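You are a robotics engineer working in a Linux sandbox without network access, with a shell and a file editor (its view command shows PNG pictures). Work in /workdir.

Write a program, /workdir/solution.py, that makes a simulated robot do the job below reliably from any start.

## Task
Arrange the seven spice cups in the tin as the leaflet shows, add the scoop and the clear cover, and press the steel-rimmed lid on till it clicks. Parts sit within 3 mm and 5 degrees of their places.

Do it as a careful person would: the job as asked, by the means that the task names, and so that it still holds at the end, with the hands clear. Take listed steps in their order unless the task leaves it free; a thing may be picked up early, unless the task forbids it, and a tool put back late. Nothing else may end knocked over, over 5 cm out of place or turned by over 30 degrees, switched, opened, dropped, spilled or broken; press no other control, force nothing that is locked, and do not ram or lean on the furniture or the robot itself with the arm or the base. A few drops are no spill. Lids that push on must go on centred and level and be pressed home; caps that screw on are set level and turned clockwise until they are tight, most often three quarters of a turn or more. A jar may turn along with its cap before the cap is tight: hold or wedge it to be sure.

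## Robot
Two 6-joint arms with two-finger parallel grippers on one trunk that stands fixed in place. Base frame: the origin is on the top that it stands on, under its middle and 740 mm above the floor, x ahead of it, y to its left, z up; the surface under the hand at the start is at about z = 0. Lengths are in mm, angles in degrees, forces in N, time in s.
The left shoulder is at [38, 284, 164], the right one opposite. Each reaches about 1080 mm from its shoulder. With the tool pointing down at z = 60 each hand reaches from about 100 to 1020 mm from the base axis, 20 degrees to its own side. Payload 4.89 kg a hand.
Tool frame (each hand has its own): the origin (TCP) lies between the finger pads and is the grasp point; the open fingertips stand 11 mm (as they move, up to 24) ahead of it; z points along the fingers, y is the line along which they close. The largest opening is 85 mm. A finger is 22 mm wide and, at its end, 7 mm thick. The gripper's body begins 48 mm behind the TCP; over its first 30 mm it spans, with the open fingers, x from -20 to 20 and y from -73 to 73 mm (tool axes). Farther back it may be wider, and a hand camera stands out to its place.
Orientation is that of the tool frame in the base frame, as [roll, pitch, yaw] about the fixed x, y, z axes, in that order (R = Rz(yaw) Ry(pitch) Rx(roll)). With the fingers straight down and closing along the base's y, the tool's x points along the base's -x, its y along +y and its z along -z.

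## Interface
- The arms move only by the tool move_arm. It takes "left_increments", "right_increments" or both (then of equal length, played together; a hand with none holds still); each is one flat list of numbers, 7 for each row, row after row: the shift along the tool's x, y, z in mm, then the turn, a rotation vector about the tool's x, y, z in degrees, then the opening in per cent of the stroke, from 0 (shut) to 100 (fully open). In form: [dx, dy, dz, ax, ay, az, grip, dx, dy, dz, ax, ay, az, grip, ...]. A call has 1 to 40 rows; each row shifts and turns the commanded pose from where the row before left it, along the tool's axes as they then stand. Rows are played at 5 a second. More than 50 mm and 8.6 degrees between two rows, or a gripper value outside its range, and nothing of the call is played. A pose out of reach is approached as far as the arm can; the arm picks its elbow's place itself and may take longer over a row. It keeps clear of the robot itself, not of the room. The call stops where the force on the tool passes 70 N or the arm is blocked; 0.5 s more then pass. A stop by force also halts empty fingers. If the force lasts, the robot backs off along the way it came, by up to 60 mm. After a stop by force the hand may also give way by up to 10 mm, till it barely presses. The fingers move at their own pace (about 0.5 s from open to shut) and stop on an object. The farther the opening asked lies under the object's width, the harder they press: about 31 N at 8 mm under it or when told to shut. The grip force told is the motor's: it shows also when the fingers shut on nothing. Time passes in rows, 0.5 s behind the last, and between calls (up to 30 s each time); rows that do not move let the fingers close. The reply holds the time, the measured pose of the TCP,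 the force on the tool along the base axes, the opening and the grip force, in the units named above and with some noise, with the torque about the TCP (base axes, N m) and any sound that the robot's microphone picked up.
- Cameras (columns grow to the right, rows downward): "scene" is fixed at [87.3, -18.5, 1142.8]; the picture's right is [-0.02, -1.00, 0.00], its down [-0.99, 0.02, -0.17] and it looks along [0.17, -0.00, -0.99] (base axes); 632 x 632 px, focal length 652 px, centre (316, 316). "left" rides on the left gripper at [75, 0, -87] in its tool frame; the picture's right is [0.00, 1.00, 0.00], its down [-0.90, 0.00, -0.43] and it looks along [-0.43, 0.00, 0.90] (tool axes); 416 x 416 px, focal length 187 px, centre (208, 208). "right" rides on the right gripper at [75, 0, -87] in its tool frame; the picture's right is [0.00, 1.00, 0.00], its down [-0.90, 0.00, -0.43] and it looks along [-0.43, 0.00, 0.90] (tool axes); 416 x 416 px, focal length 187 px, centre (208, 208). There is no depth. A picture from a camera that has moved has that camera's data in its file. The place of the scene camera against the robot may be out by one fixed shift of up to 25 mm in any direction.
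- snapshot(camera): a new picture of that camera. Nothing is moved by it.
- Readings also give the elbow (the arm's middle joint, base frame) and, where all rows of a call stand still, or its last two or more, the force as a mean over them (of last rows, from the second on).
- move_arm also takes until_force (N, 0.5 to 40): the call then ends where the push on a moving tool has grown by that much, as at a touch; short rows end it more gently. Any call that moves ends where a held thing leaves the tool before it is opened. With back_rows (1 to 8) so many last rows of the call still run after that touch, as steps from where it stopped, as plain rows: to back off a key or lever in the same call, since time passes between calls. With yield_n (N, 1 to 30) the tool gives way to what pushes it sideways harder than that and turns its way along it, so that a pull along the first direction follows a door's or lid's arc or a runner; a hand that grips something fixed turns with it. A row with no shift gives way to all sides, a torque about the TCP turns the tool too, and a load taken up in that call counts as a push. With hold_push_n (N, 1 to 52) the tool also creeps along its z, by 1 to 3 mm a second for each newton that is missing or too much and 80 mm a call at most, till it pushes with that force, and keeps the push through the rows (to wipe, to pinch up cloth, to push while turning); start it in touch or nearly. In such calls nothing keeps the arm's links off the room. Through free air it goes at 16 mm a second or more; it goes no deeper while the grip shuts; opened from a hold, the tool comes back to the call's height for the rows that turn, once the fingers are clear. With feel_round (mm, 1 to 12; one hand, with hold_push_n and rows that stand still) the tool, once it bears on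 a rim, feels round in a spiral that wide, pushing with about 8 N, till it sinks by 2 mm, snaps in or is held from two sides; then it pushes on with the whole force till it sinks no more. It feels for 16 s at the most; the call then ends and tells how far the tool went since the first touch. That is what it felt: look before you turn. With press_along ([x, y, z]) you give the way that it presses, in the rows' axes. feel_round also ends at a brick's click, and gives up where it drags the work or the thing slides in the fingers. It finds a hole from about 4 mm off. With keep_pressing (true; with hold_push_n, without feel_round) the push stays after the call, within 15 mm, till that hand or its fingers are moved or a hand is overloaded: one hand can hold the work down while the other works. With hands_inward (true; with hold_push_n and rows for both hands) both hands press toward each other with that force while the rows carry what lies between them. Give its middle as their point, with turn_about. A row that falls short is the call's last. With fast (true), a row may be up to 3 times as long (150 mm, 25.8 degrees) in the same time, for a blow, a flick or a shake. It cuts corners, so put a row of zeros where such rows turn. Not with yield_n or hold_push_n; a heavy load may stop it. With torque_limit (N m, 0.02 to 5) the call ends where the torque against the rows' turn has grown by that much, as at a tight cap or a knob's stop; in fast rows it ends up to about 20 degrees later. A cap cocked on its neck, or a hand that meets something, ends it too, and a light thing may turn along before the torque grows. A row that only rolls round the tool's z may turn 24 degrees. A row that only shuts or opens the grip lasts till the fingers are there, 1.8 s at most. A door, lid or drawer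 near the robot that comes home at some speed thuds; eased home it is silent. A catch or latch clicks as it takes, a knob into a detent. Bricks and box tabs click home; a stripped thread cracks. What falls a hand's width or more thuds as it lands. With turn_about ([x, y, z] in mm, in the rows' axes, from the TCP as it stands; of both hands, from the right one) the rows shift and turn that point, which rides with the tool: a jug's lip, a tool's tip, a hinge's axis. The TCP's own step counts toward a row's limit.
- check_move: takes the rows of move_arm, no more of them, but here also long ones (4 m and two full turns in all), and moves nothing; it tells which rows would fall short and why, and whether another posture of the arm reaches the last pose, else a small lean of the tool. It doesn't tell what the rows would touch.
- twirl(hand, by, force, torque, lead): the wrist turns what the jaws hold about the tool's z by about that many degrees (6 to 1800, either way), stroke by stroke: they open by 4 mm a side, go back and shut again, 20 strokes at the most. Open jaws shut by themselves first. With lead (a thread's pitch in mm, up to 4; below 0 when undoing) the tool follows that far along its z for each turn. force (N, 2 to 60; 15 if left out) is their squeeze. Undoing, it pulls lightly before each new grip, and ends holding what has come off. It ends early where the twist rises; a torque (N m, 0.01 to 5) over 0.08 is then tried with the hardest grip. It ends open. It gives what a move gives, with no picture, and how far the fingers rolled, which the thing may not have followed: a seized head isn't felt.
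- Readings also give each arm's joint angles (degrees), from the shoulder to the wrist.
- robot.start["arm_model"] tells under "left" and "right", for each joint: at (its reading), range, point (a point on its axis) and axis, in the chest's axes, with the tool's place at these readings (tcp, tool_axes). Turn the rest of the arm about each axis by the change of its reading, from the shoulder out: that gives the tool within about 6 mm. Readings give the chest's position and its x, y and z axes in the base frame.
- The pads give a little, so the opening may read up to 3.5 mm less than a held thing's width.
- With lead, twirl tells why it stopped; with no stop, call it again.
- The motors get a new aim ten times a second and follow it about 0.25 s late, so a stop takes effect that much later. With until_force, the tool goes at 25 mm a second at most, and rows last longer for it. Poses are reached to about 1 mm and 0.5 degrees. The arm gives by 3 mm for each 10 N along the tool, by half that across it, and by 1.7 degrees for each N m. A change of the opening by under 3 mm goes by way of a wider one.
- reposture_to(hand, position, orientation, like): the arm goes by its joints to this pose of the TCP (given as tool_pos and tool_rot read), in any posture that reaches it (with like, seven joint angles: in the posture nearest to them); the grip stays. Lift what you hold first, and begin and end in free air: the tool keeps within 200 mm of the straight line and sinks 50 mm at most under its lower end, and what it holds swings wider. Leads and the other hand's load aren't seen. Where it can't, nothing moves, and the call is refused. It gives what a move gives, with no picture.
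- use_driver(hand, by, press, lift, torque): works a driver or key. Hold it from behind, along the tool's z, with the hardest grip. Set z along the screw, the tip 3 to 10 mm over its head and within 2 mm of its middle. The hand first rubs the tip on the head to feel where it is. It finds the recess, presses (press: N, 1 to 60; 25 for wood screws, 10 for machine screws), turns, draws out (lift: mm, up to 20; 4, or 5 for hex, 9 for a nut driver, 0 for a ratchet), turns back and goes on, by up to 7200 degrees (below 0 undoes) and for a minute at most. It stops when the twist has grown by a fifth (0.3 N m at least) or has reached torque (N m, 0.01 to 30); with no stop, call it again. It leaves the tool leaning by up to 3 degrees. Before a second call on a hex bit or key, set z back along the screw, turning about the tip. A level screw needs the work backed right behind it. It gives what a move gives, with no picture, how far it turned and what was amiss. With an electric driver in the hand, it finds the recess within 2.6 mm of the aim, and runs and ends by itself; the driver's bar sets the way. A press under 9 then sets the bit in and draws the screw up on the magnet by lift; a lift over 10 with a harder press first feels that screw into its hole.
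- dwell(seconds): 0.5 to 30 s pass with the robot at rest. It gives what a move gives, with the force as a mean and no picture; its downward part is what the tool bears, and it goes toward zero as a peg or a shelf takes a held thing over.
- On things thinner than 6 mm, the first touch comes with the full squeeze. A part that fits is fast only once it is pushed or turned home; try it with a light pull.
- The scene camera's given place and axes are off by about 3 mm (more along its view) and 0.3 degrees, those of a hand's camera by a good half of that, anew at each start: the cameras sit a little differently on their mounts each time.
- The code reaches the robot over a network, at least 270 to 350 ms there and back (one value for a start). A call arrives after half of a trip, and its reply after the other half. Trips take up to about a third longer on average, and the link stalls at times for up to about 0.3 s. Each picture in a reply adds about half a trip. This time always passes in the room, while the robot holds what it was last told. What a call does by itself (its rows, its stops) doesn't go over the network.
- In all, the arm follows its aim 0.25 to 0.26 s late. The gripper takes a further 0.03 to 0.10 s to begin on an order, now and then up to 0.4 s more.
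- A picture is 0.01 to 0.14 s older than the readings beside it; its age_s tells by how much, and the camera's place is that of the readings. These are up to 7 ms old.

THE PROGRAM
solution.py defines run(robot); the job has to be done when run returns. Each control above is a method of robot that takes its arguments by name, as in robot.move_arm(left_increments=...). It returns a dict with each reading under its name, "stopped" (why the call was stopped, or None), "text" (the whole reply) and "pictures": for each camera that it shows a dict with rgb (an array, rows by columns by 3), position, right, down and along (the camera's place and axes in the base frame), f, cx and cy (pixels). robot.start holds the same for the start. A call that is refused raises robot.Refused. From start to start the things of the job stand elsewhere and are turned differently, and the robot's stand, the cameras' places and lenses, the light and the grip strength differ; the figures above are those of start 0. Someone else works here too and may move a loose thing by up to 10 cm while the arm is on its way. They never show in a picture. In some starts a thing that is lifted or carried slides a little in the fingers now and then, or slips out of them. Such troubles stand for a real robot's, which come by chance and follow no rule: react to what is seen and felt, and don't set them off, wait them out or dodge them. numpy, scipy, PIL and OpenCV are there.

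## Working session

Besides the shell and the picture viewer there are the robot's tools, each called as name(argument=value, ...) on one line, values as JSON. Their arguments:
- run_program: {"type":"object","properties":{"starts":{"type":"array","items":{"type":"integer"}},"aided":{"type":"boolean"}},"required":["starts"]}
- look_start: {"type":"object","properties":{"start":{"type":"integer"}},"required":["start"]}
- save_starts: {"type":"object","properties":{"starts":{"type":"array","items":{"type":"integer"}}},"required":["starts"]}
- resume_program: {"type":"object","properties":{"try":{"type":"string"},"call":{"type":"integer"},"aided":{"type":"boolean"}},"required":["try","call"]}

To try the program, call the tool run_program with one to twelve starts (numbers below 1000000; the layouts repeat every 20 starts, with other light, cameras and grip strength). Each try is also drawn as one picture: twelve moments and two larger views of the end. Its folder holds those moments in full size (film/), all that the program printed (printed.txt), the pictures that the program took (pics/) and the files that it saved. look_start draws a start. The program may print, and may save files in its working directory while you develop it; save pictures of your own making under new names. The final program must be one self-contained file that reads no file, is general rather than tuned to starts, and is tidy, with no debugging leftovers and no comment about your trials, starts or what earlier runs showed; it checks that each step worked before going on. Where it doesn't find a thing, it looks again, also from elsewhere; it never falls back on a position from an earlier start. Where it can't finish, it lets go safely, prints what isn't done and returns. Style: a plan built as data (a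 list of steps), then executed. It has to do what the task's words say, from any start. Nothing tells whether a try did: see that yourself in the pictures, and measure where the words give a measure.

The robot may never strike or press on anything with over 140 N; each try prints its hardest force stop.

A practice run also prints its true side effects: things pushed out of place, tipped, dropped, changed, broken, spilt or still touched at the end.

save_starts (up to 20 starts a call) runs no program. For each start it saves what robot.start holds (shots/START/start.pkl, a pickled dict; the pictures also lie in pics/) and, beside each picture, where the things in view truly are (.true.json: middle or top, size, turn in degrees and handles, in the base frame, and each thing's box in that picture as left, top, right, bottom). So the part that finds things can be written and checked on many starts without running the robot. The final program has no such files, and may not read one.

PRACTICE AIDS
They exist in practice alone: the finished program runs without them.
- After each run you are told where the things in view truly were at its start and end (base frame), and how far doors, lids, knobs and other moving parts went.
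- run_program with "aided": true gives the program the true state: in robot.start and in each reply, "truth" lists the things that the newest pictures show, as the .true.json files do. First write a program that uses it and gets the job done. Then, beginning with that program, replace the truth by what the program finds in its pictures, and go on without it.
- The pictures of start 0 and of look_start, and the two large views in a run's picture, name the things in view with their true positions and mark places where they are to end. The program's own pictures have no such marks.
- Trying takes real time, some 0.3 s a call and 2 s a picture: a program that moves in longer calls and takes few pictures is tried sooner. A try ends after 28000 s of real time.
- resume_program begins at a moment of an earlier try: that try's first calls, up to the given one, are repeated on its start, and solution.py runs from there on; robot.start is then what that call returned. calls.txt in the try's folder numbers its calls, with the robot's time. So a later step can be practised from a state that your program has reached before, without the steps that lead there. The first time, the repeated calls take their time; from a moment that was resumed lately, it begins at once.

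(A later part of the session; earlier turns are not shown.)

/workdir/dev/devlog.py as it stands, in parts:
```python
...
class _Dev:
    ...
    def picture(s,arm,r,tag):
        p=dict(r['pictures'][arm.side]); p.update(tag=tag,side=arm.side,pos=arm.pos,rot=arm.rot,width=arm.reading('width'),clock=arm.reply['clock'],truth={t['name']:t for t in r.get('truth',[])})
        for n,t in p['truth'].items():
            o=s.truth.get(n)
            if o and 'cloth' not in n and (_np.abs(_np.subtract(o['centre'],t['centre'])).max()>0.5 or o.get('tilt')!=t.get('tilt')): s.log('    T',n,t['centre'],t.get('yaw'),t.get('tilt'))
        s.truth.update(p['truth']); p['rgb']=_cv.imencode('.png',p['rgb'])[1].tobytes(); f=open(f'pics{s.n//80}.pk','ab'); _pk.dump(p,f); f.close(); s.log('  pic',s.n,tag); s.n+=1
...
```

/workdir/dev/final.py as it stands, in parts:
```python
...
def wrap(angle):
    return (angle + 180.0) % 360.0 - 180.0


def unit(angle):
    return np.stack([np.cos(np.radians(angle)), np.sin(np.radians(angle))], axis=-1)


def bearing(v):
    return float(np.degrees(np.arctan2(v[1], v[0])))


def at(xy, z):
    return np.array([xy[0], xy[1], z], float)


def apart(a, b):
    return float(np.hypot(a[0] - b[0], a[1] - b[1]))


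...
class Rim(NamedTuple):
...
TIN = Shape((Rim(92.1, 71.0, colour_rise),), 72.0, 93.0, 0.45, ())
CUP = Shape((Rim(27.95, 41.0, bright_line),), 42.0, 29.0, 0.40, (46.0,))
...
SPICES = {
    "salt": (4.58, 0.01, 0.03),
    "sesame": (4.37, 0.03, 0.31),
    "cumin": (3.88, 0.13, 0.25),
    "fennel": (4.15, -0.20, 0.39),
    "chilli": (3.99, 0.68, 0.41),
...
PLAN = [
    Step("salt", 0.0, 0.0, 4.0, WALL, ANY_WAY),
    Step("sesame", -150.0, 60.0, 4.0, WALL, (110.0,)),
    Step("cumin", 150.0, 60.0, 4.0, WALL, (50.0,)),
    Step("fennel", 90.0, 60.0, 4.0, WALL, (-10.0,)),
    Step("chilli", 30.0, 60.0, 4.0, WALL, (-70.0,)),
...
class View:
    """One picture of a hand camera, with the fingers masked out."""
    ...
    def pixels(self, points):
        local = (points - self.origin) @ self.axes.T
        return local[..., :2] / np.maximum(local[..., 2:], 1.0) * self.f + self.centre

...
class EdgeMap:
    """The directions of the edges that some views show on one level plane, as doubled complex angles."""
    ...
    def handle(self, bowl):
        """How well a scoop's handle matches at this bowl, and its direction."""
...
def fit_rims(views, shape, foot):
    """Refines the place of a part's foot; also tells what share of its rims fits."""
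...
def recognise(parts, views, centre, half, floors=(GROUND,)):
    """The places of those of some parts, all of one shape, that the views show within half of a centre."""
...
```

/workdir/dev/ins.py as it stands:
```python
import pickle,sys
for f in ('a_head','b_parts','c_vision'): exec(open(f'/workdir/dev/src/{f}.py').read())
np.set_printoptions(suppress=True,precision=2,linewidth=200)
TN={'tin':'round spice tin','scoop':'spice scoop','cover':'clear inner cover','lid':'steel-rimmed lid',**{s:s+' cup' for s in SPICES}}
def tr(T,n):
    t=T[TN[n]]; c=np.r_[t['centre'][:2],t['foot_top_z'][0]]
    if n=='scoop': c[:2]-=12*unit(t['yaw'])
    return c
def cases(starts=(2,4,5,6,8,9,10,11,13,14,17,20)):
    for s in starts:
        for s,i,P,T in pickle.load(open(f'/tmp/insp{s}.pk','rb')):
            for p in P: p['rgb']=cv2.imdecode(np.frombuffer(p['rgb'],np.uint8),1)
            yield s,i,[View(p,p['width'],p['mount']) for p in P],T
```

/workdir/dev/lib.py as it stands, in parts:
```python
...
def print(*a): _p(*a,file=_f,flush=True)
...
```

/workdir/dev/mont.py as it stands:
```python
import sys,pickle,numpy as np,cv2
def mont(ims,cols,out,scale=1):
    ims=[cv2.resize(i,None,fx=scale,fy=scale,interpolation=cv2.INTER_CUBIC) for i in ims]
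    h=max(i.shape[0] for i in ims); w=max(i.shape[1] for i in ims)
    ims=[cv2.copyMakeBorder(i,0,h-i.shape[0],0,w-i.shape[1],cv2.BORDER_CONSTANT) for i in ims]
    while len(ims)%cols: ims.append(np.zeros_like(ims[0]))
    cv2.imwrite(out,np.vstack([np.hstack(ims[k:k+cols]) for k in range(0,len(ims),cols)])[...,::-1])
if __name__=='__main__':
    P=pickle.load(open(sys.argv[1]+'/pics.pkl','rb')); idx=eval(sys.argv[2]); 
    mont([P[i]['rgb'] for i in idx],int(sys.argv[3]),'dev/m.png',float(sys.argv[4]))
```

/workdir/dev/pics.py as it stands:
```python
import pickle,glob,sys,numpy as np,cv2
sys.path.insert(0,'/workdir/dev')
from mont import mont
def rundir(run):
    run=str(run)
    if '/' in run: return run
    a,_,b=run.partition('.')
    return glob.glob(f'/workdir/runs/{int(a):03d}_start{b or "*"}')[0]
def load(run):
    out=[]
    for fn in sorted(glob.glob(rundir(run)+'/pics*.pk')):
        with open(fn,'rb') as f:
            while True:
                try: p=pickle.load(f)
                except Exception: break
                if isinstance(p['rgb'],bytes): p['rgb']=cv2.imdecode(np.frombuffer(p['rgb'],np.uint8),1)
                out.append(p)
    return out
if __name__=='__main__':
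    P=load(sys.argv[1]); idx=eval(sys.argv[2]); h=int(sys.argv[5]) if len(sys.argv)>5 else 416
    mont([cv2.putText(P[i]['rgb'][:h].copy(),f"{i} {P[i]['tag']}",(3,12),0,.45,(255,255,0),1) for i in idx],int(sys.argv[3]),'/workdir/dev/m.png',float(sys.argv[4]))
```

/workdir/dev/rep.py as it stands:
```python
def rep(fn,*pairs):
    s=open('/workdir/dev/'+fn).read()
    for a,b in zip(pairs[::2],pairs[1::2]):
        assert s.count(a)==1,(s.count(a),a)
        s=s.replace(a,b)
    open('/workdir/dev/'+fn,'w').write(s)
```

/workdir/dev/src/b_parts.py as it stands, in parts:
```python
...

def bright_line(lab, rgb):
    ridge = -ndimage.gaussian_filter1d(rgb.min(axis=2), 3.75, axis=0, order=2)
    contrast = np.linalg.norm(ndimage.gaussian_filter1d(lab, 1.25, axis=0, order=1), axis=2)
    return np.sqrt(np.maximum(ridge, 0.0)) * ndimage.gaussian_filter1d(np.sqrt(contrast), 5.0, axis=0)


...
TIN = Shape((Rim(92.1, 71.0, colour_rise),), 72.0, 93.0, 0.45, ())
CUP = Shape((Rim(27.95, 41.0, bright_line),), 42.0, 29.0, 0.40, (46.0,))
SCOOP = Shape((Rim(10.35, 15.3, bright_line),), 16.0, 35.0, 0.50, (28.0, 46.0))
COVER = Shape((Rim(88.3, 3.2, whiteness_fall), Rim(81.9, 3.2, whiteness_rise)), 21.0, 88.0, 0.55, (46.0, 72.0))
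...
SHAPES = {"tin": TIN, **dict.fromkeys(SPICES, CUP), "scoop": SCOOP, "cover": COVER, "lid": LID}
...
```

View /workdir/dev/m.png

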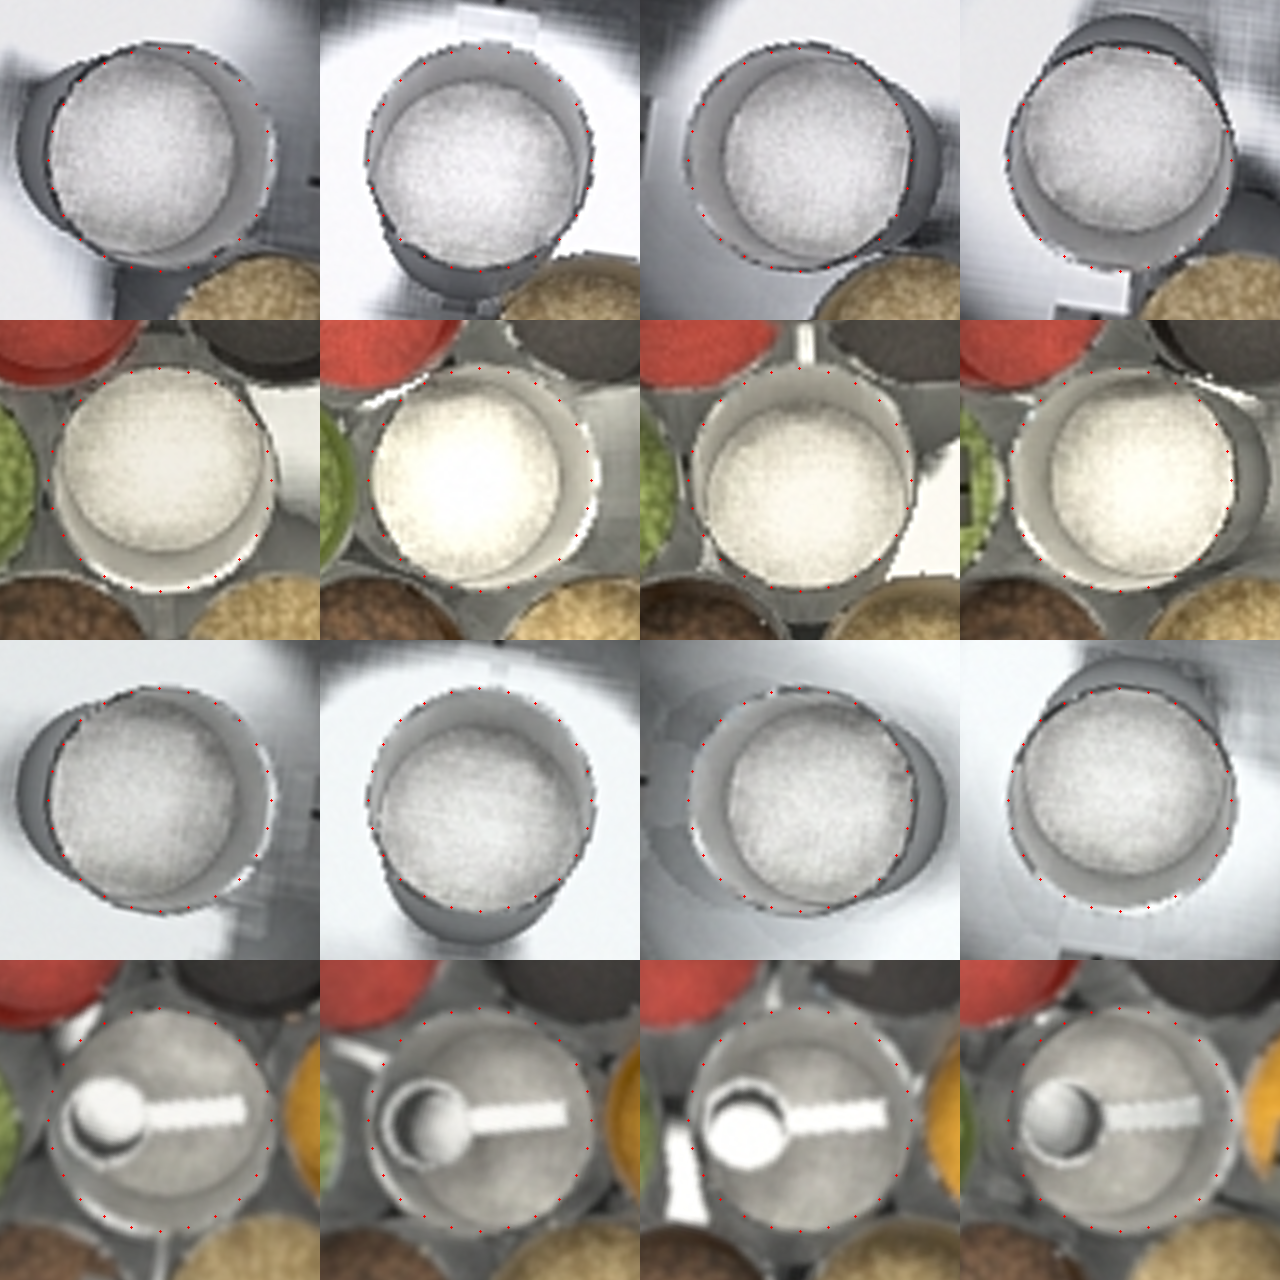

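```bash
cd /workdir/dev; cat > w6.py <<'E'
from ins import *
G=ndimage.gaussian_filter1d
def mk(s1,s2,pw):
    def cue(lab,rgb):
        c=np.linalg.norm(G(lab,s1,axis=0,order=1),axis=2)
        return G(c**pw,s2,axis=0)
    return cue
def mix(k):
    def cue(lab,rgb):
        ridge = -G(rgb.min(axis=2), 3.75, axis=0, order=2)
        contrast = np.linalg.norm(G(lab, 1.25, axis=0, order=1), axis=2)
        return np.sqrt(np.abs(ridge)*np.where(ridge>0,1,k)) * G(np.sqrt(contrast), 5.0, axis=0)
    return cue
variants={'cur':CUP.rims[0],'c1':Rim(28.0,41.5,mk(1.25,4,1)),'c2':Rim(28.0,41.5,mk(1.25,5,.5)),'c3':Rim(28.0,41.5,mk(2,3,1)),'c4':Rim(28.0,41.5,mk(1.25,6,1)),'mix':Rim(28,41.5,mix(1))}
names=list(variants)[int(sys.argv[1])::2]
E={}
for s,i,V,T in cases():
    if i%2: continue
    rng=np.random.default_rng(i)
    t0=tr(T,'tin'); tin,sh=fit_rims(V,TIN,t0+at(rng.normal(0,.7,2),0))
    for n in SPICES:
        if TN[n] in T and apart(tr(T,n),t0)<90:
            c0=tr(T,n); d=at(rng.normal(0,.5,2),0)
            for k in names:
                c,sh=fit_rims(V,CUP._replace(rims=(variants[k],)),c0+d+at(tin-t0,0))
                e=(c-c0)-at(tin-t0,0); rad=unit(bearing(c0-t0))
                E.setdefault(k,{}).setdefault(n,[]).append((s,i,*e,e[:2]@rad,sh))
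for k in E:
  print(k)
  for n,e in E[k].items():
    e=np.array(e); print('  ',n[:4],len(e),'mean',e[:,2:].mean(0),'sd',e[:,2:5].std(0),'rms',np.sqrt((e[:,2:4]**2).mean()).round(2),'max',np.hypot(e[:,2],e[:,3]).max().round(2))
E
export OMP_NUM_THREADS=1; python3 w6.py 0 > /tmp/a & python3 w6.py 1 > /tmp/b; wait; cat /tmp/a /tmp/b
```

```text
cur
   salt 51 mean [ 0.73 -0.15  1.66 -0.22  0.49] sd [0.56 0.45 1.42] rms 0.74 max 1.96
   sesa 37 mean [ 0.39  0.07  0.54 -0.38  0.61] sd [0.5  0.4  0.53] rms 0.53 max 1.64
   cumi 37 mean [ 0.    0.19 -0.52  0.09  0.73] sd [0.48 0.54 0.37] rms 0.53 max 1.26
   fenn 24 mean [ 0.3  -0.15 -0.17 -0.16  0.57] sd [0.43 0.48 0.42] rms 0.52 max 1.1
   chil 24 mean [ 0.14 -0.23 -0.36  0.    0.7 ] sd [0.44 0.38 0.51] rms 0.45 max 1.23
   must 18 mean [ 0.34 -0.11 -0.65  0.35  0.72] sd [0.46 0.42 0.37] rms 0.51 max 0.97
   turm 13 mean [ 0.24 -0.16 -0.25  0.16  0.56] sd [0.4  0.32 0.32] rms 0.42 max 1.0
c2
   salt 51 mean [ 0.08 -0.02  1.   -0.28  0.69] sd [0.4  0.46 0.41] rms 0.44 max 1.22
   sesa 37 mean [-0.14 -0.13  0.7   0.18  0.6 ] sd [0.37 0.31 0.43] rms 0.37 max 0.87
   cumi 37 mean [-0.34  0.31 -3.19  0.45  0.49] sd [0.51 0.62 0.79] rms 0.65 max 1.48
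   fenn 24 mean [ 0.31  0.58 -1.64  0.57  0.49] sd [0.45 0.47 1.3 ] rms 0.65 max 1.62
   chil 24 mean [ 0.54 -0.04 -2.87  0.44  0.52] sd [0.49 0.45 0.61] rms 0.6 max 1.52
   must 18 mean [ 0.62 -0.14 -3.21  0.6   0.53] sd [0.44 0.43 0.71] rms 0.62 max 1.26
   turm 13 mean [ 0.18 -0.83 -1.07  0.82  0.49] sd [0.34 0.32 0.68] rms 0.68 max 1.48
c4
   salt 51 mean [ 0.09 -0.02  0.98 -0.27  0.71] sd [0.4  0.46 0.43] rms 0.44 max 1.21
   sesa 37 mean [-0.12 -0.12  0.55  0.16  0.63] sd [0.37 0.31 0.46] rms 0.36 max 0.86
   cumi 37 mean [-0.36  0.3  -2.88  0.45  0.55] sd [0.51 0.61 0.9 ] rms 0.65 max 1.5
   fenn 24 mean [ 0.29  0.53 -1.57  0.53  0.52] sd [0.45 0.47 1.13] rms 0.63 max 1.53
   chil 24 mean [ 0.53 -0.02 -2.65  0.45  0.55] sd [0.47 0.43 0.63] rms 0.59 max 1.53
   must 18 mean [ 0.59 -0.13 -2.99  0.58  0.57] sd [0.43 0.45 0.81] rms 0.62 max 1.26
   turm 13 mean [ 0.18 -0.77 -1.28  0.77  0.53] sd [0.34 0.32 0.8 ] rms 0.65 max 1.42
c1
   salt 51 mean [ 0.07 -0.03  1.21 -0.27  0.7 ] sd [0.41 0.47 0.31] rms 0.44 max 1.25
   sesa 37 mean [-0.15 -0.1   1.12  0.17  0.63] sd [0.38 0.34 0.35] rms 0.38 max 0.96
   cumi 37 mean [-0.3   0.38 -3.35  0.45  0.5 ] sd [0.52 0.62 0.76] rms 0.67 max 1.44
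   fenn 24 mean [ 0.27  0.48 -0.59  0.47  0.49] sd [0.38 0.51 1.8 ] rms 0.59 max 1.69
   chil 24 mean [ 0.56 -0.08 -3.06  0.44  0.51] sd [0.52 0.49 0.63] rms 0.64 max 1.59
   must 18 mean [ 0.64 -0.14 -3.49  0.62  0.53] sd [0.45 0.43 0.58] rms 0.64 max 1.33
   turm 13 mean [ 0.18 -0.85 -0.51  0.85  0.49] sd [0.35 0.28 0.81] rms 0.69 max 1.47
c3
   salt 51 mean [ 0.05 -0.03  1.32 -0.28  0.69] sd [0.41 0.48 0.26] rms 0.45 max 1.25
   sesa 37 mean [-0.17 -0.09  1.27  0.19  0.63] sd [0.41 0.34 0.34] rms 0.4 max 0.98
   cumi 37 mean [-0.26  0.34 -3.4   0.39  0.48] sd [0.57 0.64 0.78] rms 0.68 max 1.54
   fenn 24 mean [ 0.24  0.49 -0.27  0.49  0.48] sd [0.4  0.58 1.84] rms 0.63 max 1.75
   chil 24 mean [ 0.58 -0.08 -3.12  0.46  0.46] sd [0.5  0.44 0.73] rms 0.63 max 1.62
   must 18 mean [ 0.64 -0.09 -3.52  0.6   0.49] sd [0.48 0.42 0.68] rms 0.64 max 1.39
   turm 13 mean [ 0.19 -0.92 -0.3   0.92  0.48] sd [0.37 0.25 0.8 ] rms 0.74 max 1.46
mix
   salt 51 mean [ 0.07 -0.   -0.98 -0.29  0.7 ] sd [0.4  0.46 0.26] rms 0.43 max 1.17
   sesa 37 mean [ 0.05 -0.01 -0.51 -0.04  0.65] sd [0.34 0.35 0.38] rms 0.35 max 0.82
   cumi 37 mean [-0.09  0.18 -1.14  0.16  0.7 ] sd [0.49 0.54 0.32] rms 0.54 max 1.21
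   fenn 24 mean [ 0.26  0.01 -0.89  0.01  0.63] sd [0.43 0.46 0.35] rms 0.48 max 1.11
   chil 24 mean [ 0.25 -0.08 -1.1   0.17  0.71] sd [0.44 0.37 0.36] rms 0.45 max 1.1
   must 18 mean [ 0.39 -0.12 -1.25  0.39  0.69] sd [0.46 0.42 0.42] rms 0.53 max 1.09
   turm 13 mean [ 0.19 -0.21 -0.95  0.21  0.63] sd [0.34 0.3  0.29] rms 0.38 max 0.98
```

```bash
cd /workdir/dev; python3 - <<'E'
from rep import rep
rep('src/b_parts.py','''def bright_line(lab, rgb):
    ridge = -ndimage.gaussian_filter1d(rgb.min(axis=2), 3.75, axis=0, order=2)
''','''def thin_line(lab, rgb):
    ridge = ndimage.gaussian_filter1d(rgb.min(axis=2), 3.75, axis=0, order=2)
''','np.sqrt(np.maximum(ridge, 0.0))','np.sqrt(np.abs(ridge))','Rim(27.95, 41.0, bright_line)','Rim(28.0, 40.6, thin_line)','Rim(10.35, 15.3, bright_line)','Rim(10.35, 15.3, thin_line)')
E
cat > w7.py <<'E'
from ins import *
from pics import load
G=ndimage.gaussian_filter1d
def bright_line(lab, rgb):
    ridge = -ndimage.gaussian_filter1d(rgb.min(axis=2), 3.75, axis=0, order=2)
    contrast = np.linalg.norm(ndimage.gaussian_filter1d(lab, 1.25, axis=0, order=1), axis=2)
    return np.sqrt(np.maximum(ridge, 0.0)) * ndimage.gaussian_filter1d(np.sqrt(contrast), 5.0, axis=0)
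out=[]
for s in (2,4,5,6,8,9,10,11,13,14,17,20):
    P=load(f'20.{s}'); last=None;T={}
    for i,p in enumerate(P):
        T.update(p['truth'])
        if p['tag'].startswith('circle_tin inspect') and 'round spice tin' in T: last=(i,dict(T))
        if p['tag'].startswith('pick') and P[i-1]['tag']==p['tag'] and not P[i-2]['tag'].startswith('pick') and last:
            n=p['tag'].split(' ',2)[2]
            Q=[dict(q,truth=None,rgb=cv2.imencode('.png',q['rgb'])[1].tobytes()) for q in P[i-1:i+1]]
            out.append((s,i,n,Q,dict(T)))
pickle.dump(out,open('/tmp/picks.pk','wb'))
E={}
for s,i,n,Q,T in out:
    if n not in SPICES and n!='scoop': continue
    V=[View(dict(p,rgb=cv2.imdecode(np.frombuffer(p['rgb'],np.uint8),1)),p['width'],p['mount']) for p in Q]
    c0=tr(T,n)
    for k,sh in (('new',SHAPES[n]),('old',SHAPES[n]._replace(rims=(Rim(27.95,41,bright_line) if n!='scoop' else Rim(10.35,15.3,bright_line),)))):
        c,share=fit_rims(V,sh,c0+[.5,-.5,-1]); E.setdefault((k,n),[]).append((s,*(c-c0),share))
for k in sorted(E):
    e=np.array(E[k]); print(k,len(e),e[:,1:].mean(0),e[:,1:].std(0))
E
OMP_NUM_THREADS=1 python3 w7.py
```

```text
('new', 'chilli') 23 [-0.19  0.04 -0.14  0.92] [0.74 0.7  0.49 0.01]
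('new', 'cumin') 13 [-0.6  -0.1   0.17  0.89] [0.39 0.57 0.44 0.09]
('new', 'fennel') 28 [-0.64 -0.14  0.29  0.9 ] [0.57 0.54 0.48 0.02]
('new', 'mustard seed') 17 [-0.49 -0.12 -0.16  0.91] [0.41 0.66 0.42 0.02]
('new', 'salt') 12 [-0.3  -0.11  1.24  0.73] [0.63 0.78 0.58 0.09]
('new', 'scoop') 12 [-0.1  -0.15  1.04  0.95] [0.87 0.9  1.47 0.06]
('new', 'sesame') 12 [-0.53 -0.03  0.73  0.85] [0.68 0.57 0.52 0.07]
('new', 'turmeric') 14 [-0.33 -0.09 -0.18  0.83] [0.64 0.63 1.04 0.09]
('old', 'chilli') 23 [-0.2  -0.05 -0.28  0.92] [0.74 0.7  0.49 0.01]
('old', 'cumin') 13 [-0.68 -0.13  0.02  0.89] [0.39 0.58 0.44 0.09]
('old', 'fennel') 28 [-0.65 -0.22  0.14  0.9 ] [0.57 0.55 0.49 0.02]
('old', 'mustard seed') 17 [-0.53 -0.2  -0.3   0.91] [0.4  0.67 0.41 0.02]
('old', 'salt') 12 [-0.21 -0.18  0.34  0.81] [0.57 0.77 0.99 0.07]
('old', 'scoop') 12 [ 0.01 -0.31  0.67  1.  ] [0.74 0.68 0.6  0.  ]
('old', 'sesame') 12 [-0.63 -0.12  0.69  0.85] [0.7  0.63 0.57 0.08]
('old', 'turmeric') 14 [-0.36 -0.12 -0.33  0.83] [0.65 0.64 0.99 0.1 ]
```

```bash
cd /workdir/dev; cat >> ins.py <<'E'
def picks():
    for s,i,n,Q,T in pickle.load(open('/tmp/picks.pk','rb')):
        yield s,i,n,[View(dict(p,rgb=cv2.imdecode(np.frombuffer(p['rgb'],np.uint8),1)),p['width'],p['mount']) for p in Q],T
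E
cat > w8.py <<'E'
from ins import *
G=ndimage.gaussian_filter1d
def mix(k):
    def cue(lab,rgb):
        ridge = -G(rgb.min(axis=2), 3.75, axis=0, order=2)
        contrast = np.linalg.norm(G(lab, 1.25, axis=0, order=1), axis=2)
        return np.sqrt(np.maximum(ridge,-k*ridge)) * G(np.sqrt(contrast), 5.0, axis=0)
    return cue
K=(0,.2,.4,1)
if sys.argv[1]=='0':
    E={}
    for s,i,n,V,T in picks():
        if n in('salt','sesame','scoop','chilli'):
            c0=tr(T,n)
            for k in K:
                sh=SHAPES[n]._replace(rims=(SHAPES[n].rims[0]._replace(cue=mix(k)),))
                c,share=fit_rims(V,sh,c0+[.5,-.5,-1]); E.setdefault((n,k),[]).append((s,*(c-c0),share))
    for k in sorted(E):
        e=np.array(E[k]); print('pick',k,len(e),e[:,1:].mean(0),e[:,1:].std(0))
else:
    E={}
    for s,i,V,T in cases():
        t0=tr(T,'tin'); tin,sh=fit_rims(V,TIN,t0)
        for n in ('salt','scoop'):
            if TN[n] in T and apart(tr(T,n),t0)<90 and (n=='scoop' or i%2==0):
                c0=tr(T,n)
                for k in K:
                    sh=SHAPES[n]._replace(rims=(SHAPES[n].rims[0]._replace(cue=mix(k)),))
                    c,share=fit_rims(V,sh,c0+at(tin-t0,0)); E.setdefault((n,k),[]).append((s,*(c-c0-at(tin-t0,0)),share))
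    for k in sorted(E):
        e=np.array(E[k]); print('insp',k,len(e),e[:,1:].mean(0),e[:,1:].std(0))
E
export OMP_NUM_THREADS=1; python3 w8.py 0 > /tmp/a & python3 w8.py 1 > /tmp/b; wait; cat /tmp/a /tmp/b
```

```text
pick ('chilli', 0) 23 [-0.19  0.04 -0.13  0.92] [0.74 0.7  0.49 0.01]
pick ('chilli', 0.2) 23 [-0.19  0.04 -0.13  0.92] [0.74 0.7  0.49 0.01]
pick ('chilli', 0.4) 23 [-0.19  0.04 -0.13  0.92] [0.74 0.7  0.49 0.01]
pick ('chilli', 1) 23 [-0.19  0.04 -0.14  0.92] [0.74 0.7  0.49 0.01]
pick ('salt', 0) 12 [-0.18 -0.12  0.51  0.81] [0.57 0.8  0.99 0.07]
pick ('salt', 0.2) 12 [-0.18 -0.12  0.51  0.81] [0.57 0.8  0.99 0.07]
pick ('salt', 0.4) 12 [-0.18 -0.12  0.51  0.81] [0.57 0.8  0.99 0.07]
pick ('salt', 1) 12 [-0.3  -0.11  1.24  0.73] [0.63 0.78 0.58 0.09]
pick ('scoop', 0) 12 [ 0.01 -0.31  0.67  1.  ] [0.74 0.68 0.6  0.  ]
pick ('scoop', 0.2) 12 [ 0.01 -0.31  0.67  1.  ] [0.74 0.68 0.6  0.  ]
pick ('scoop', 0.4) 12 [ 0.01 -0.31  0.66  0.99] [0.74 0.68 0.6  0.01]
pick ('scoop', 1) 12 [-0.1  -0.15  1.04  0.95] [0.87 0.9  1.47 0.06]
pick ('sesame', 0) 12 [-0.55 -0.08  0.84  0.85] [0.67 0.6  0.56 0.08]
pick ('sesame', 0.2) 12 [-0.55 -0.08  0.84  0.85] [0.67 0.6  0.56 0.08]
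pick ('sesame', 0.4) 12 [-0.55 -0.08  0.84  0.85] [0.67 0.6  0.56 0.08]
pick ('sesame', 1) 12 [-0.53 -0.03  0.73  0.85] [0.68 0.57 0.52 0.07]
insp ('salt', 0) 51 [ 0.77 -0.15  2.    0.48] [0.58 0.44 1.47 0.06]
insp ('salt', 0.2) 51 [ 0.74 -0.14  1.98  0.49] [0.56 0.44 1.43 0.06]
insp ('salt', 0.4) 51 [ 0.71 -0.15  1.91  0.52] [0.51 0.46 1.25 0.07]
insp ('salt', 1) 51 [ 0.07 -0.   -0.08  0.7 ] [0.4  0.46 0.26 0.11]
insp ('scoop', 0) 10 [ 0.06 -0.27 -0.25  0.98] [0.44 0.43 0.44 0.02]
insp ('scoop', 0.2) 10 [ 0.06 -0.26 -0.25  0.98] [0.43 0.43 0.44 0.01]
insp ('scoop', 0.4) 10 [ 0.06 -0.25 -0.26  0.96] [0.44 0.43 0.43 0.01]
insp ('scoop', 1) 10 [ 0.08 -0.06 -0.7   0.78] [0.44 0.53 0.83 0.05]
```

```bash
cd /workdir/dev; python3 - <<'E'
from rep import rep
rep('src/b_parts.py','''def thin_line(lab, rgb):
    ridge = ndimage.gaussian_filter1d(rgb.min(axis=2), 3.75, axis=0, order=2)
    contrast = np.linalg.norm(ndimage.gaussian_filter1d(lab, 1.25, axis=0, order=1), axis=2)
    return np.sqrt(np.abs(ridge)) * ndimage.gaussian_filter1d(np.sqrt(contrast), 5.0, axis=0)
''','''def bright_line(lab, rgb):
    ridge = -ndimage.gaussian_filter1d(rgb.min(axis=2), 3.75, axis=0, order=2)
    contrast = np.linalg.norm(ndimage.gaussian_filter1d(lab, 1.25, axis=0, order=1), axis=2)
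    return np.sign(ridge) * np.sqrt(np.abs(ridge)) * ndimage.gaussian_filter1d(np.sqrt(contrast), 5.0, axis=0)


def any_line(lab, rgb):
    return np.abs(bright_line(lab, rgb))
''','Rim(28.0, 40.6, thin_line)','Rim(28.0, 40.6, any_line)','Rim(10.35, 15.3, thin_line)','Rim(10.35, 15.3, bright_line)')
E
cat > w9.py <<'E'
from ins import *
from mont import mont
D=[]
for s,i,n,V,T in picks():
    if n=='scoop': D.append(('pick',s,V,T))
for s,i,V,T in cases():
    if TN['scoop'] in T and apart(tr(T,'scoop'),tr(T,'tin'))<90: D.append(('insp',s,V,T))
ims=[]
for kind,s,V,T in D:
    c0=tr(T,'scoop'); y=T[TN['scoop']]['yaw']
    r=recognise(['scoop'],V[-1:] if kind=='pick' else V,c0,70,(c0[2],))['scoop']
    c,_=fit_rims(V,SCOOP,r.foot); o=[]
    for dz in (13.5,14.5,15.3,16):
        o.append(wrap(EdgeMap(V,c,40,c[2]+dz,.35).handle(c)[1]-y))
    print(kind,s,y,'cur',wrap(r.heading-y),np.array(o))
    if s in (4,10,17):
        g=np.arange(-20,40,.2); h=np.arange(-16,16,.2); A,B=np.meshgrid(g,h); xy=c[:2]+A[...,None]*unit(y)+B[...,None]*unit(y+90); pts=np.dstack([xy,np.full_like(A,c[2]+15.3)])
        for v in V: ims.append((cv2.remap(v.rgb,v.pixels(pts).astype(np.float32),None,cv2.INTER_CUBIC).clip(0,1)*255).astype(np.uint8))
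mont(ims,4,'/workdir/dev/m.png',1)
E
OMP_NUM_THREADS=1 python3 w9.py
```

```text
pick 2 -4.0 cur -1.0 [-0.5 -0.5 -0.5 -0.5]
pick 4 -28.0 cur -2.5 [0. 0. 0. 0.]
pick 5 131.0 cur -0.5 [0.5 0.5 0.5 0.5]
pick 5 -90.0 cur 1.0 [0. 0. 0. 0.]
pick 6 -95.0 cur 1.5 [0. 0. 0. 0.]
pick 9 -76.0 cur 2.5 [1. 1. 1. 1.]
pick 9 -77.0 cur 1.5 [0.5 0.5 0.5 0.5]
pick 10 -89.0 cur 1.0 [0. 0. 0. 0.]
pick 13 -17.0 cur -1.0 [ 0.   0.  -0.5 -0.5]
pick 14 -90.0 cur 2.0 [0.5 0.5 0.5 0.5]
pick 17 -53.0 cur 0.0 [0. 0. 0. 0.]
pick 20 -73.0 cur 0.5 [0. 0. 0. 0.]
insp 2 -90.0 cur 0.0 [1.  0.5 0.5 0.5]
insp 4 -91.0 cur -0.5 [0. 0. 0. 0.]
insp 5 -90.0 cur 0.0 [0. 0. 0. 0.]
insp 5 -90.0 cur 0.0 [0. 0. 0. 0.]
insp 6 -89.0 cur -1.5 [0. 0. 0. 0.]
insp 10 -91.0 cur -1.0 [0.5 0.5 0.5 0.5]
insp 13 -90.0 cur -0.5 [0.5 0.5 0.5 0.5]
insp 14 -91.0 cur 0.0 [0.5 0.5 0.5 0.5]
insp 17 -90.0 cur -2.0 [-0.5 -0.5 -0.5 -0.5]
insp 20 -85.0 cur -1.0 [-0.5  0.   0.   0. ]
```

View /workdir/dev/m.png

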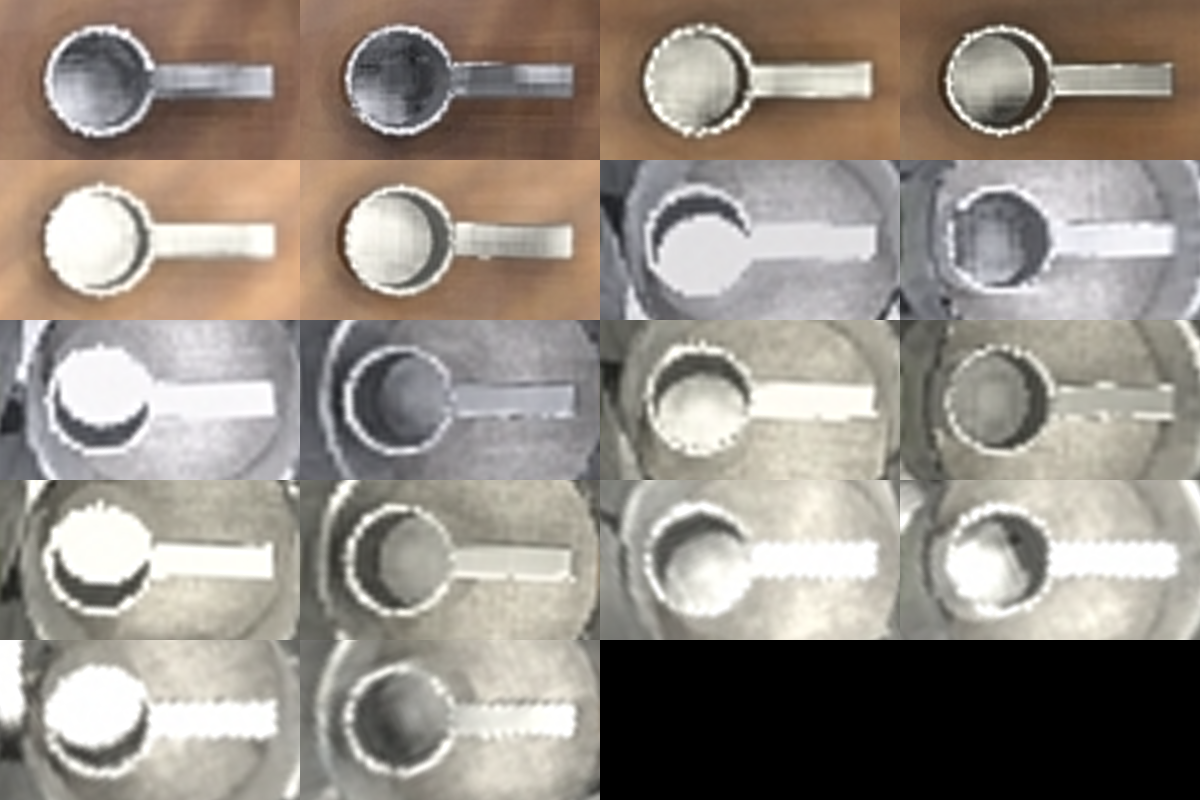

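```bash
cd /workdir/dev; cat > w10.py <<'E'
from ins import *
S=[int(a) for a in sys.argv[1:]]
last=None
for s,i,V,T in cases(S):
    if s!=last: print('== ',s); prev={}; last=s
    t0=tr(T,'tin'); tin,sh=fit_rims(V,TIN,t0); o=''
    for st in PLAN[:8]:
        n=st.part
        if TN[n] in T and apart(tr(T,n),t0)<90:
            c,_=fit_rims(V,SHAPES[n],tr(T,n)+at(tin-t0,0)); e=(c-tin)[:2]-st.distance*unit(st.direction)
            r,t=e@unit(st.direction),e@unit(st.direction+90)
            o+=f' {n[:4]} {r:4.1f},{t:4.1f}'
    print(f"{i:3d} {V[0].picture['side'][0]} {V[0].picture['tag'].split(' ',2)[2][:4]} tin {tin[0]:.1f},{tin[1]:.1f},{T[TN['tin']]['yaw']:.0f}|",o)
E
export OMP_NUM_THREADS=1; python3 w10.py 2 5 6 10 > /tmp/a & python3 w10.py 4 13 14 17 20 > /tmp/b; wait; cat /tmp/a /tmp/b
```

```text
==  2
 22 r salt tin 375.0,-3.7,-93|  salt  0.0, 0.9
 29 r sesa tin 375.0,-3.8,-93|  salt  0.1, 1.0 sesa -1.1, 0.0
 36 r cumi tin 375.0,-3.7,-93|  salt  0.2, 0.9 sesa -1.1, 0.0 cumi -0.5,-1.0
 43 r fenn tin 375.0,-3.8,-93|  salt  0.2, 1.0 sesa -1.1,-0.0 cumi -0.4,-1.0 fenn  0.4,-0.7
 50 r chil tin 375.6,-3.2,-93|  salt  0.2, 0.8 sesa -0.9, 0.0 cumi -0.3,-0.9 fenn  0.1,-0.7 chil  0.8,-0.1
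 71 l must tin 375.0,-4.3,-93|  salt  0.0, 0.7 sesa -1.3, 0.4 cumi -0.7,-0.6 fenn -0.1,-0.3 chil  0.4,-0.2 must  0.4,-1.0
 82 r turm tin 377.8,-5.3,-92|  salt -0.7, 1.4 sesa -0.7,-0.1 cumi  0.4,-0.1 fenn  0.4, 0.7 chil  0.6, 1.2 must  0.4, 0.2 turm -0.8, 0.9
 93 l scoo tin 377.1,-6.5,-92|  salt  0.3,-2.0 sesa -1.0, 0.4 cumi -0.1, 0.1 fenn -0.0, 0.7 chil  0.4, 1.4 must  0.4, 0.3 turm -0.5, 1.1 scoo -1.7,-0.2
==  5
 22 r salt tin 376.1,40.2,-92|  salt  1.5,-1.1
 26 r salt tin 376.2,40.4,-92|  salt  1.3,-1.0
 49 l sesa tin 374.5,41.2,-92|  salt  0.8,-0.7 sesa -0.7,-0.7
 56 l cumi tin 374.6,41.2,-92|  salt  0.9,-0.7 sesa -0.4,-0.7 cumi  1.4,-1.2
 67 r fenn tin 376.0,40.3,-92|  salt  1.0,-0.8 sesa -0.5,-1.0 cumi  1.2,-1.5 fenn -0.1,-2.1
 71 r fenn tin 376.0,40.3,-92|  salt  1.0,-0.7 sesa -0.4,-1.1 cumi  1.2,-1.5 fenn -0.2,-1.2
117 r chil tin 376.0,40.4,-92|  salt  0.9,-0.8 sesa -0.3,-1.1 cumi  1.2,-1.4 fenn -0.2,-1.1 chil -0.7, 0.1
128 l must tin 374.5,41.2,-92|  salt  0.7,-0.9 sesa -0.0,-0.8 cumi  1.2,-1.1 fenn -0.1,-0.8 chil -0.5, 0.3 must -0.1,-1.8
156 r turm tin 376.8,39.3,-91|  salt  0.4,-0.6 sesa -0.1,-1.1 cumi  1.4,-1.1 fenn  0.1,-0.5 chil -0.5, 0.7 must  0.2,-0.7 turm  1.2,-1.9
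160 r turm tin 376.8,39.4,-91|  salt  0.5,-0.6 sesa -0.2,-1.2 cumi  1.4,-1.1 fenn -0.0,-0.6 chil -0.7, 0.7 must  0.2,-0.7 turm  0.0, 0.1
167 r scoo tin 376.8,39.4,-91|  salt  0.7,-0.8 sesa -0.1,-1.1 cumi  1.4,-1.0 fenn  0.0,-0.6 chil -0.6, 0.7 must  0.3,-0.7 turm  0.2, 0.2 scoo -0.6,-2.5
174 r scoo tin 376.8,39.3,-91|  salt  1.2,-2.0 sesa -0.1,-1.2 cumi  1.5,-1.2 fenn  0.1,-0.6 chil -0.5, 0.7 must  0.2,-0.6 turm  0.2, 0.2 scoo  0.0,-1.0
==  6
 60 r salt tin 282.3,-90.3,4|  salt -0.2, 0.6
 67 r sesa tin 282.3,-90.3,4|  salt -0.1, 0.7 sesa -0.8,-1.7
 78 r cumi tin 282.2,-90.2,5|  salt  0.0, 0.7 sesa -0.5,-1.4 cumi  0.3,-2.2
 82 r cumi tin 282.2,-90.2,5|  salt  0.1, 0.7 sesa -0.5,-1.3 cumi  0.5,-0.9
 89 r fenn tin 282.1,-89.2,5|  salt -0.0, 0.5 sesa -0.6,-1.2 cumi  0.4,-0.7 fenn -0.2,-2.4
 93 r fenn tin 282.2,-89.1,5|  salt  0.1, 0.6 sesa -0.6,-1.1 cumi  0.6,-0.7 fenn  0.6,-1.1
152 r chil tin 282.6,-89.1,5|  salt  0.0, 0.5 sesa -0.7,-1.0 cumi  0.5,-0.6 fenn  0.6,-0.8 chil -0.4, 1.0
159 r must tin 282.7,-89.1,5|  salt -0.1, 0.5 sesa -0.5,-1.0 cumi  0.6,-0.5 fenn  0.6,-0.9 chil -0.3, 1.0 must  0.1, 0.7
166 r turm tin 283.8,-90.2,5|  salt -0.3, 0.9 sesa -0.3,-1.0 cumi  0.9,-0.2 fenn  0.9,-0.2 chil -0.4, 1.8 must -0.4, 1.3 turm -1.4,-0.5
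173 r scoo tin 283.8,-90.1,5|  salt  0.4, 0.2 sesa -0.3,-1.0 cumi  1.0,-0.1 fenn  0.9,-0.2 chil -0.3, 1.8 must -0.3, 1.3 turm -1.3,-0.5 scoo -0.1,-1.1
==  10
 22 r salt tin 369.5,-37.4,-88|  salt  0.6, 0.3
 29 r sesa tin 369.4,-37.4,-88|  salt  0.8, 0.3 sesa -2.7, 0.5
 37 r sesa tin 369.3,-37.4,-88|  salt  0.7, 0.3 sesa -1.9, 0.4
 41 r sesa tin 369.6,-37.4,-88|  salt  0.7, 0.3 sesa -0.3, 0.0
 48 r cumi tin 369.2,-37.5,-88|  salt  0.9, 0.2 sesa -0.6, 0.2 cumi -0.6,-0.6
 55 r fenn tin 369.7,-36.0,-87|  salt  0.7, 0.1 sesa -0.4, 0.3 cumi -0.6,-0.3 fenn -0.5, 1.4
 81 r chil tin 369.7,-35.9,-87|  salt  0.6, 0.1 sesa -0.3, 0.5 cumi -0.6,-0.2 fenn -0.6, 1.4 chil -1.0, 1.0
108 l must tin 369.3,-37.5,-87|  salt  0.6, 0.1 sesa -0.2, 0.8 cumi -0.7,-0.0 fenn -0.7, 1.7 chil -1.0, 1.4 must  0.2,-2.6
112 l must tin 369.4,-37.5,-87|  salt  0.7, 0.0 sesa  0.3, 0.6 cumi -0.8, 0.1 fenn -0.8, 1.7 chil -1.1, 1.3 must -0.5,-0.4
158 l turm tin 366.6,-40.6,-89|  salt  1.0, 0.5 sesa -0.9,-1.2 cumi -0.7,-1.9 fenn -0.3,-0.2 chil -0.4,-0.1 must  0.0,-0.9 turm  0.2, 0.5
166 l salt tin 366.6,-40.6,-89|  salt  0.2, 0.0 sesa -0.9,-1.1 cumi -0.6,-2.0 fenn -0.4,-0.2 chil -0.3,-0.1 must  0.1,-0.9 turm  0.3, 0.6
170 l cumi tin 366.6,-40.6,-89|  salt -0.0,-0.2 sesa -0.8,-1.2 cumi  0.2, 0.8 fenn -0.4,-0.1 chil -0.4,-0.1 must -0.0,-0.9 turm  0.3, 0.5
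177 l scoo tin 366.8,-40.7,-89|  salt -0.6,-1.7 sesa -0.8,-1.2 cumi  0.3, 0.8 fenn -0.5,-0.1 chil -0.5,-0.1 must -0.0,-1.0 turm  0.4, 0.3 scoo -0.7, 1.1
==  4
 22 r salt tin 368.8,-119.6,-95|  salt -1.4, 0.4
 29 r sesa tin 368.5,-119.7,-95|  salt -1.4, 0.5 sesa  0.9,-0.5
 36 r cumi tin 368.5,-119.6,-95|  salt -1.4, 0.4 sesa  1.0,-0.4 cumi  0.2,-1.2
 43 r fenn tin 368.4,-119.3,-95|  salt -1.3, 0.4 sesa  0.8,-0.2 cumi  0.1,-1.1 fenn  0.8, 0.0
 50 r chil tin 368.5,-119.4,-95|  salt -1.3, 0.3 sesa  0.9,-0.2 cumi  0.2,-1.0 fenn  0.7, 0.1 chil -1.0,-0.2
 70 r must tin 368.5,-119.3,-95|  salt -1.4, 0.4 sesa  1.0,-0.3 cumi  0.2,-1.1 fenn  0.6, 0.0 chil -1.0,-0.1 must -1.7,-0.3
 77 r turm tin 368.6,-119.3,-95|  salt -1.5, 0.4 sesa  0.9,-0.3 cumi  0.2,-1.1 fenn  0.7, 0.1 chil -1.1,-0.3 must -1.6,-0.2 turm -0.0,-0.9
 97 l scoo tin 369.9,-119.9,-95|  salt  0.4,-1.3 sesa  0.9,-0.3 cumi  0.1,-1.0 fenn  0.6, 0.1 chil -1.1,-0.2 must -1.3,-0.2 turm  0.2,-0.8 scoo  0.4,-1.1
==  13
 22 r salt tin 308.4,-49.4,-95|  salt -0.9,-0.5
 29 r sesa tin 308.3,-49.5,-95|  salt -0.7,-0.3 sesa  0.1,-0.1
 36 r cumi tin 308.3,-49.5,-95|  salt -0.7,-0.4 sesa  0.0, 0.0 cumi  0.1, 0.4
 43 r fenn tin 308.3,-49.3,-95|  salt -0.6,-0.6 sesa  0.1,-0.1 cumi  0.1, 0.4 fenn  0.5, 0.8
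 89 r chil tin 308.4,-49.2,-95|  salt -0.8,-0.5 sesa  0.3,-0.1 cumi  0.1, 0.5 fenn  0.2, 0.7 chil -0.5,-0.1
161 r must tin 308.3,-49.2,-95|  salt -0.9,-0.6 sesa  0.3, 0.0 cumi  0.1, 0.4 fenn  0.3, 0.8 chil -0.5,-0.1 must -0.5,-1.6
168 r turm tin 309.8,-50.9,-94|  salt -1.1,-0.1 sesa  0.6,-0.2 cumi  0.8, 0.8 fenn  0.8, 1.7 chil -0.5, 0.9 must -0.9,-0.9 turm -0.1,-1.5
175 r scoo tin 309.8,-50.8,-94|  salt -1.2,-0.1 sesa  0.5,-0.2 cumi  0.6, 0.9 fenn  0.6, 1.7 chil -0.6, 0.8 must -1.0,-0.9 turm -0.2,-1.5 scoo -1.7, 0.9
==  14
 22 r salt tin 400.1,-2.6,167|  salt -1.2,-0.9
 26 r salt tin 400.1,-2.5,167|  salt -1.0,-0.4
 33 r sesa tin 399.6,-2.9,167|  salt -0.9,-0.3 sesa  0.6, 0.4
 40 r cumi tin 399.5,-2.9,167|  salt -0.7,-0.4 sesa  0.7, 0.4 cumi -0.8, 0.7
 47 r fenn tin 399.6,-2.8,167|  salt -0.7,-0.2 sesa  1.0, 0.4 cumi -0.6, 0.8 fenn  0.3, 0.9
 54 r chil tin 399.5,-2.8,167|  salt -0.8,-0.4 sesa  0.7, 0.6 cumi -0.6, 0.9 fenn  0.2, 0.9 chil -0.8, 0.0
 69 l must tin 400.2,-1.2,167|  salt -1.1,-0.7 sesa  1.0, 0.6 cumi -0.5, 1.0 fenn  0.0, 1.0 chil -0.8,-0.3 must  0.0, 0.3
 76 l turm tin 398.8,-2.9,166|  salt -1.0,-0.4 sesa  1.3,-0.7 cumi -0.5,-0.1 fenn  0.2,-0.2 chil -0.6,-1.2 must  0.0,-0.7 turm -0.0,-0.5
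 83 l scoo tin 398.6,-2.9,166|  salt -1.2,-1.1 sesa  1.1,-0.6 cumi -0.6,-0.1 fenn  0.1,-0.1 chil -0.7,-1.3 must  0.1,-0.8 turm  0.0,-0.5 scoo -1.0, 1.0
==  17
 26 l salt tin 158.1,-205.7,102|  salt -0.7,-0.4
 33 l sesa tin 158.2,-205.6,102|  salt -0.7,-0.3 sesa  0.4,-0.0
 40 l cumi tin 157.9,-205.6,102|  salt -0.9,-0.3 sesa  0.6, 0.1 cumi -0.5,-0.2
 47 l fenn tin 158.0,-205.6,102|  salt -0.9,-0.3 sesa  0.7, 0.1 cumi -0.3,-0.3 fenn -0.8,-0.0
 54 l chil tin 158.0,-205.5,102|  salt -0.7,-0.4 sesa  0.7, 0.1 cumi -0.5,-0.2 fenn -1.0,-0.1 chil -0.9, 0.4
 61 l must tin 158.0,-205.6,102|  salt -0.8,-0.4 sesa  0.5, 0.2 cumi -0.5,-0.4 fenn -0.7,-0.2 chil -0.7, 0.4 must -0.6,-1.0
 68 l turm tin 156.2,-207.6,101|  salt -0.2, 0.2 sesa -0.3,-0.7 cumi -0.7,-1.6 fenn -0.5,-1.4 chil -0.0,-0.1 must -0.4,-1.0 turm -0.9,-0.7
 75 l turm tin 156.3,-207.7,101|  salt -0.2, 0.2 sesa -0.3,-0.7 cumi -0.7,-1.7 fenn -0.3,-1.3 chil  0.1,-0.1 must -0.4,-1.0 turm  0.4,-0.7
 82 l scoo tin 156.2,-207.7,101|  salt  0.5,-2.7 sesa -0.1,-0.8 cumi -0.5,-1.6 fenn -0.3,-1.3 chil  0.2,-0.0 must -0.1,-1.1 turm  1.2,-0.8 scoo -1.7,-0.7
==  20
 22 r salt tin 335.8,-88.7,-3|  salt  0.3,-0.7
 33 r sesa tin 335.9,-88.6,-3|  salt  0.3,-0.5 sesa -1.9, 0.7
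 37 r sesa tin 335.8,-88.7,-3|  salt  0.3,-0.5 sesa -0.9, 0.3
 44 r cumi tin 335.9,-88.6,-3|  salt  0.3,-0.5 sesa -0.8, 0.2 cumi -0.6,-0.3
 51 r fenn tin 335.8,-88.5,-3|  salt  0.2,-0.6 sesa -1.0, 0.4 cumi -0.6,-0.0 fenn  0.0, 0.5
 58 r chil tin 336.5,-88.3,-3|  salt  0.2,-0.5 sesa -0.8, 0.4 cumi -0.4, 0.1 fenn -0.2, 0.6 chil  0.7, 0.2
 65 r must tin 336.7,-88.4,-3|  salt  0.3,-0.6 sesa -1.0, 0.5 cumi -0.5, 0.2 fenn -0.2, 0.6 chil  0.8, 0.1 must  0.9, 0.7
 72 r turm tin 339.3,-91.2,-1|  salt -0.5, 0.1 sesa -0.2, 1.0 cumi  0.2, 1.3 fenn  0.2, 2.5 chil  0.5, 1.9 must  0.0, 2.2 turm  0.6, 0.6
 79 r scoo tin 339.2,-91.1,-1|  salt  1.2,-3.5 sesa -0.3, 1.0 cumi  0.1, 1.2 fenn  0.1, 2.3 chil  0.6, 2.0 must  0.2, 2.3 turm  1.5, 1.3 scoo -1.6,-0.3
```

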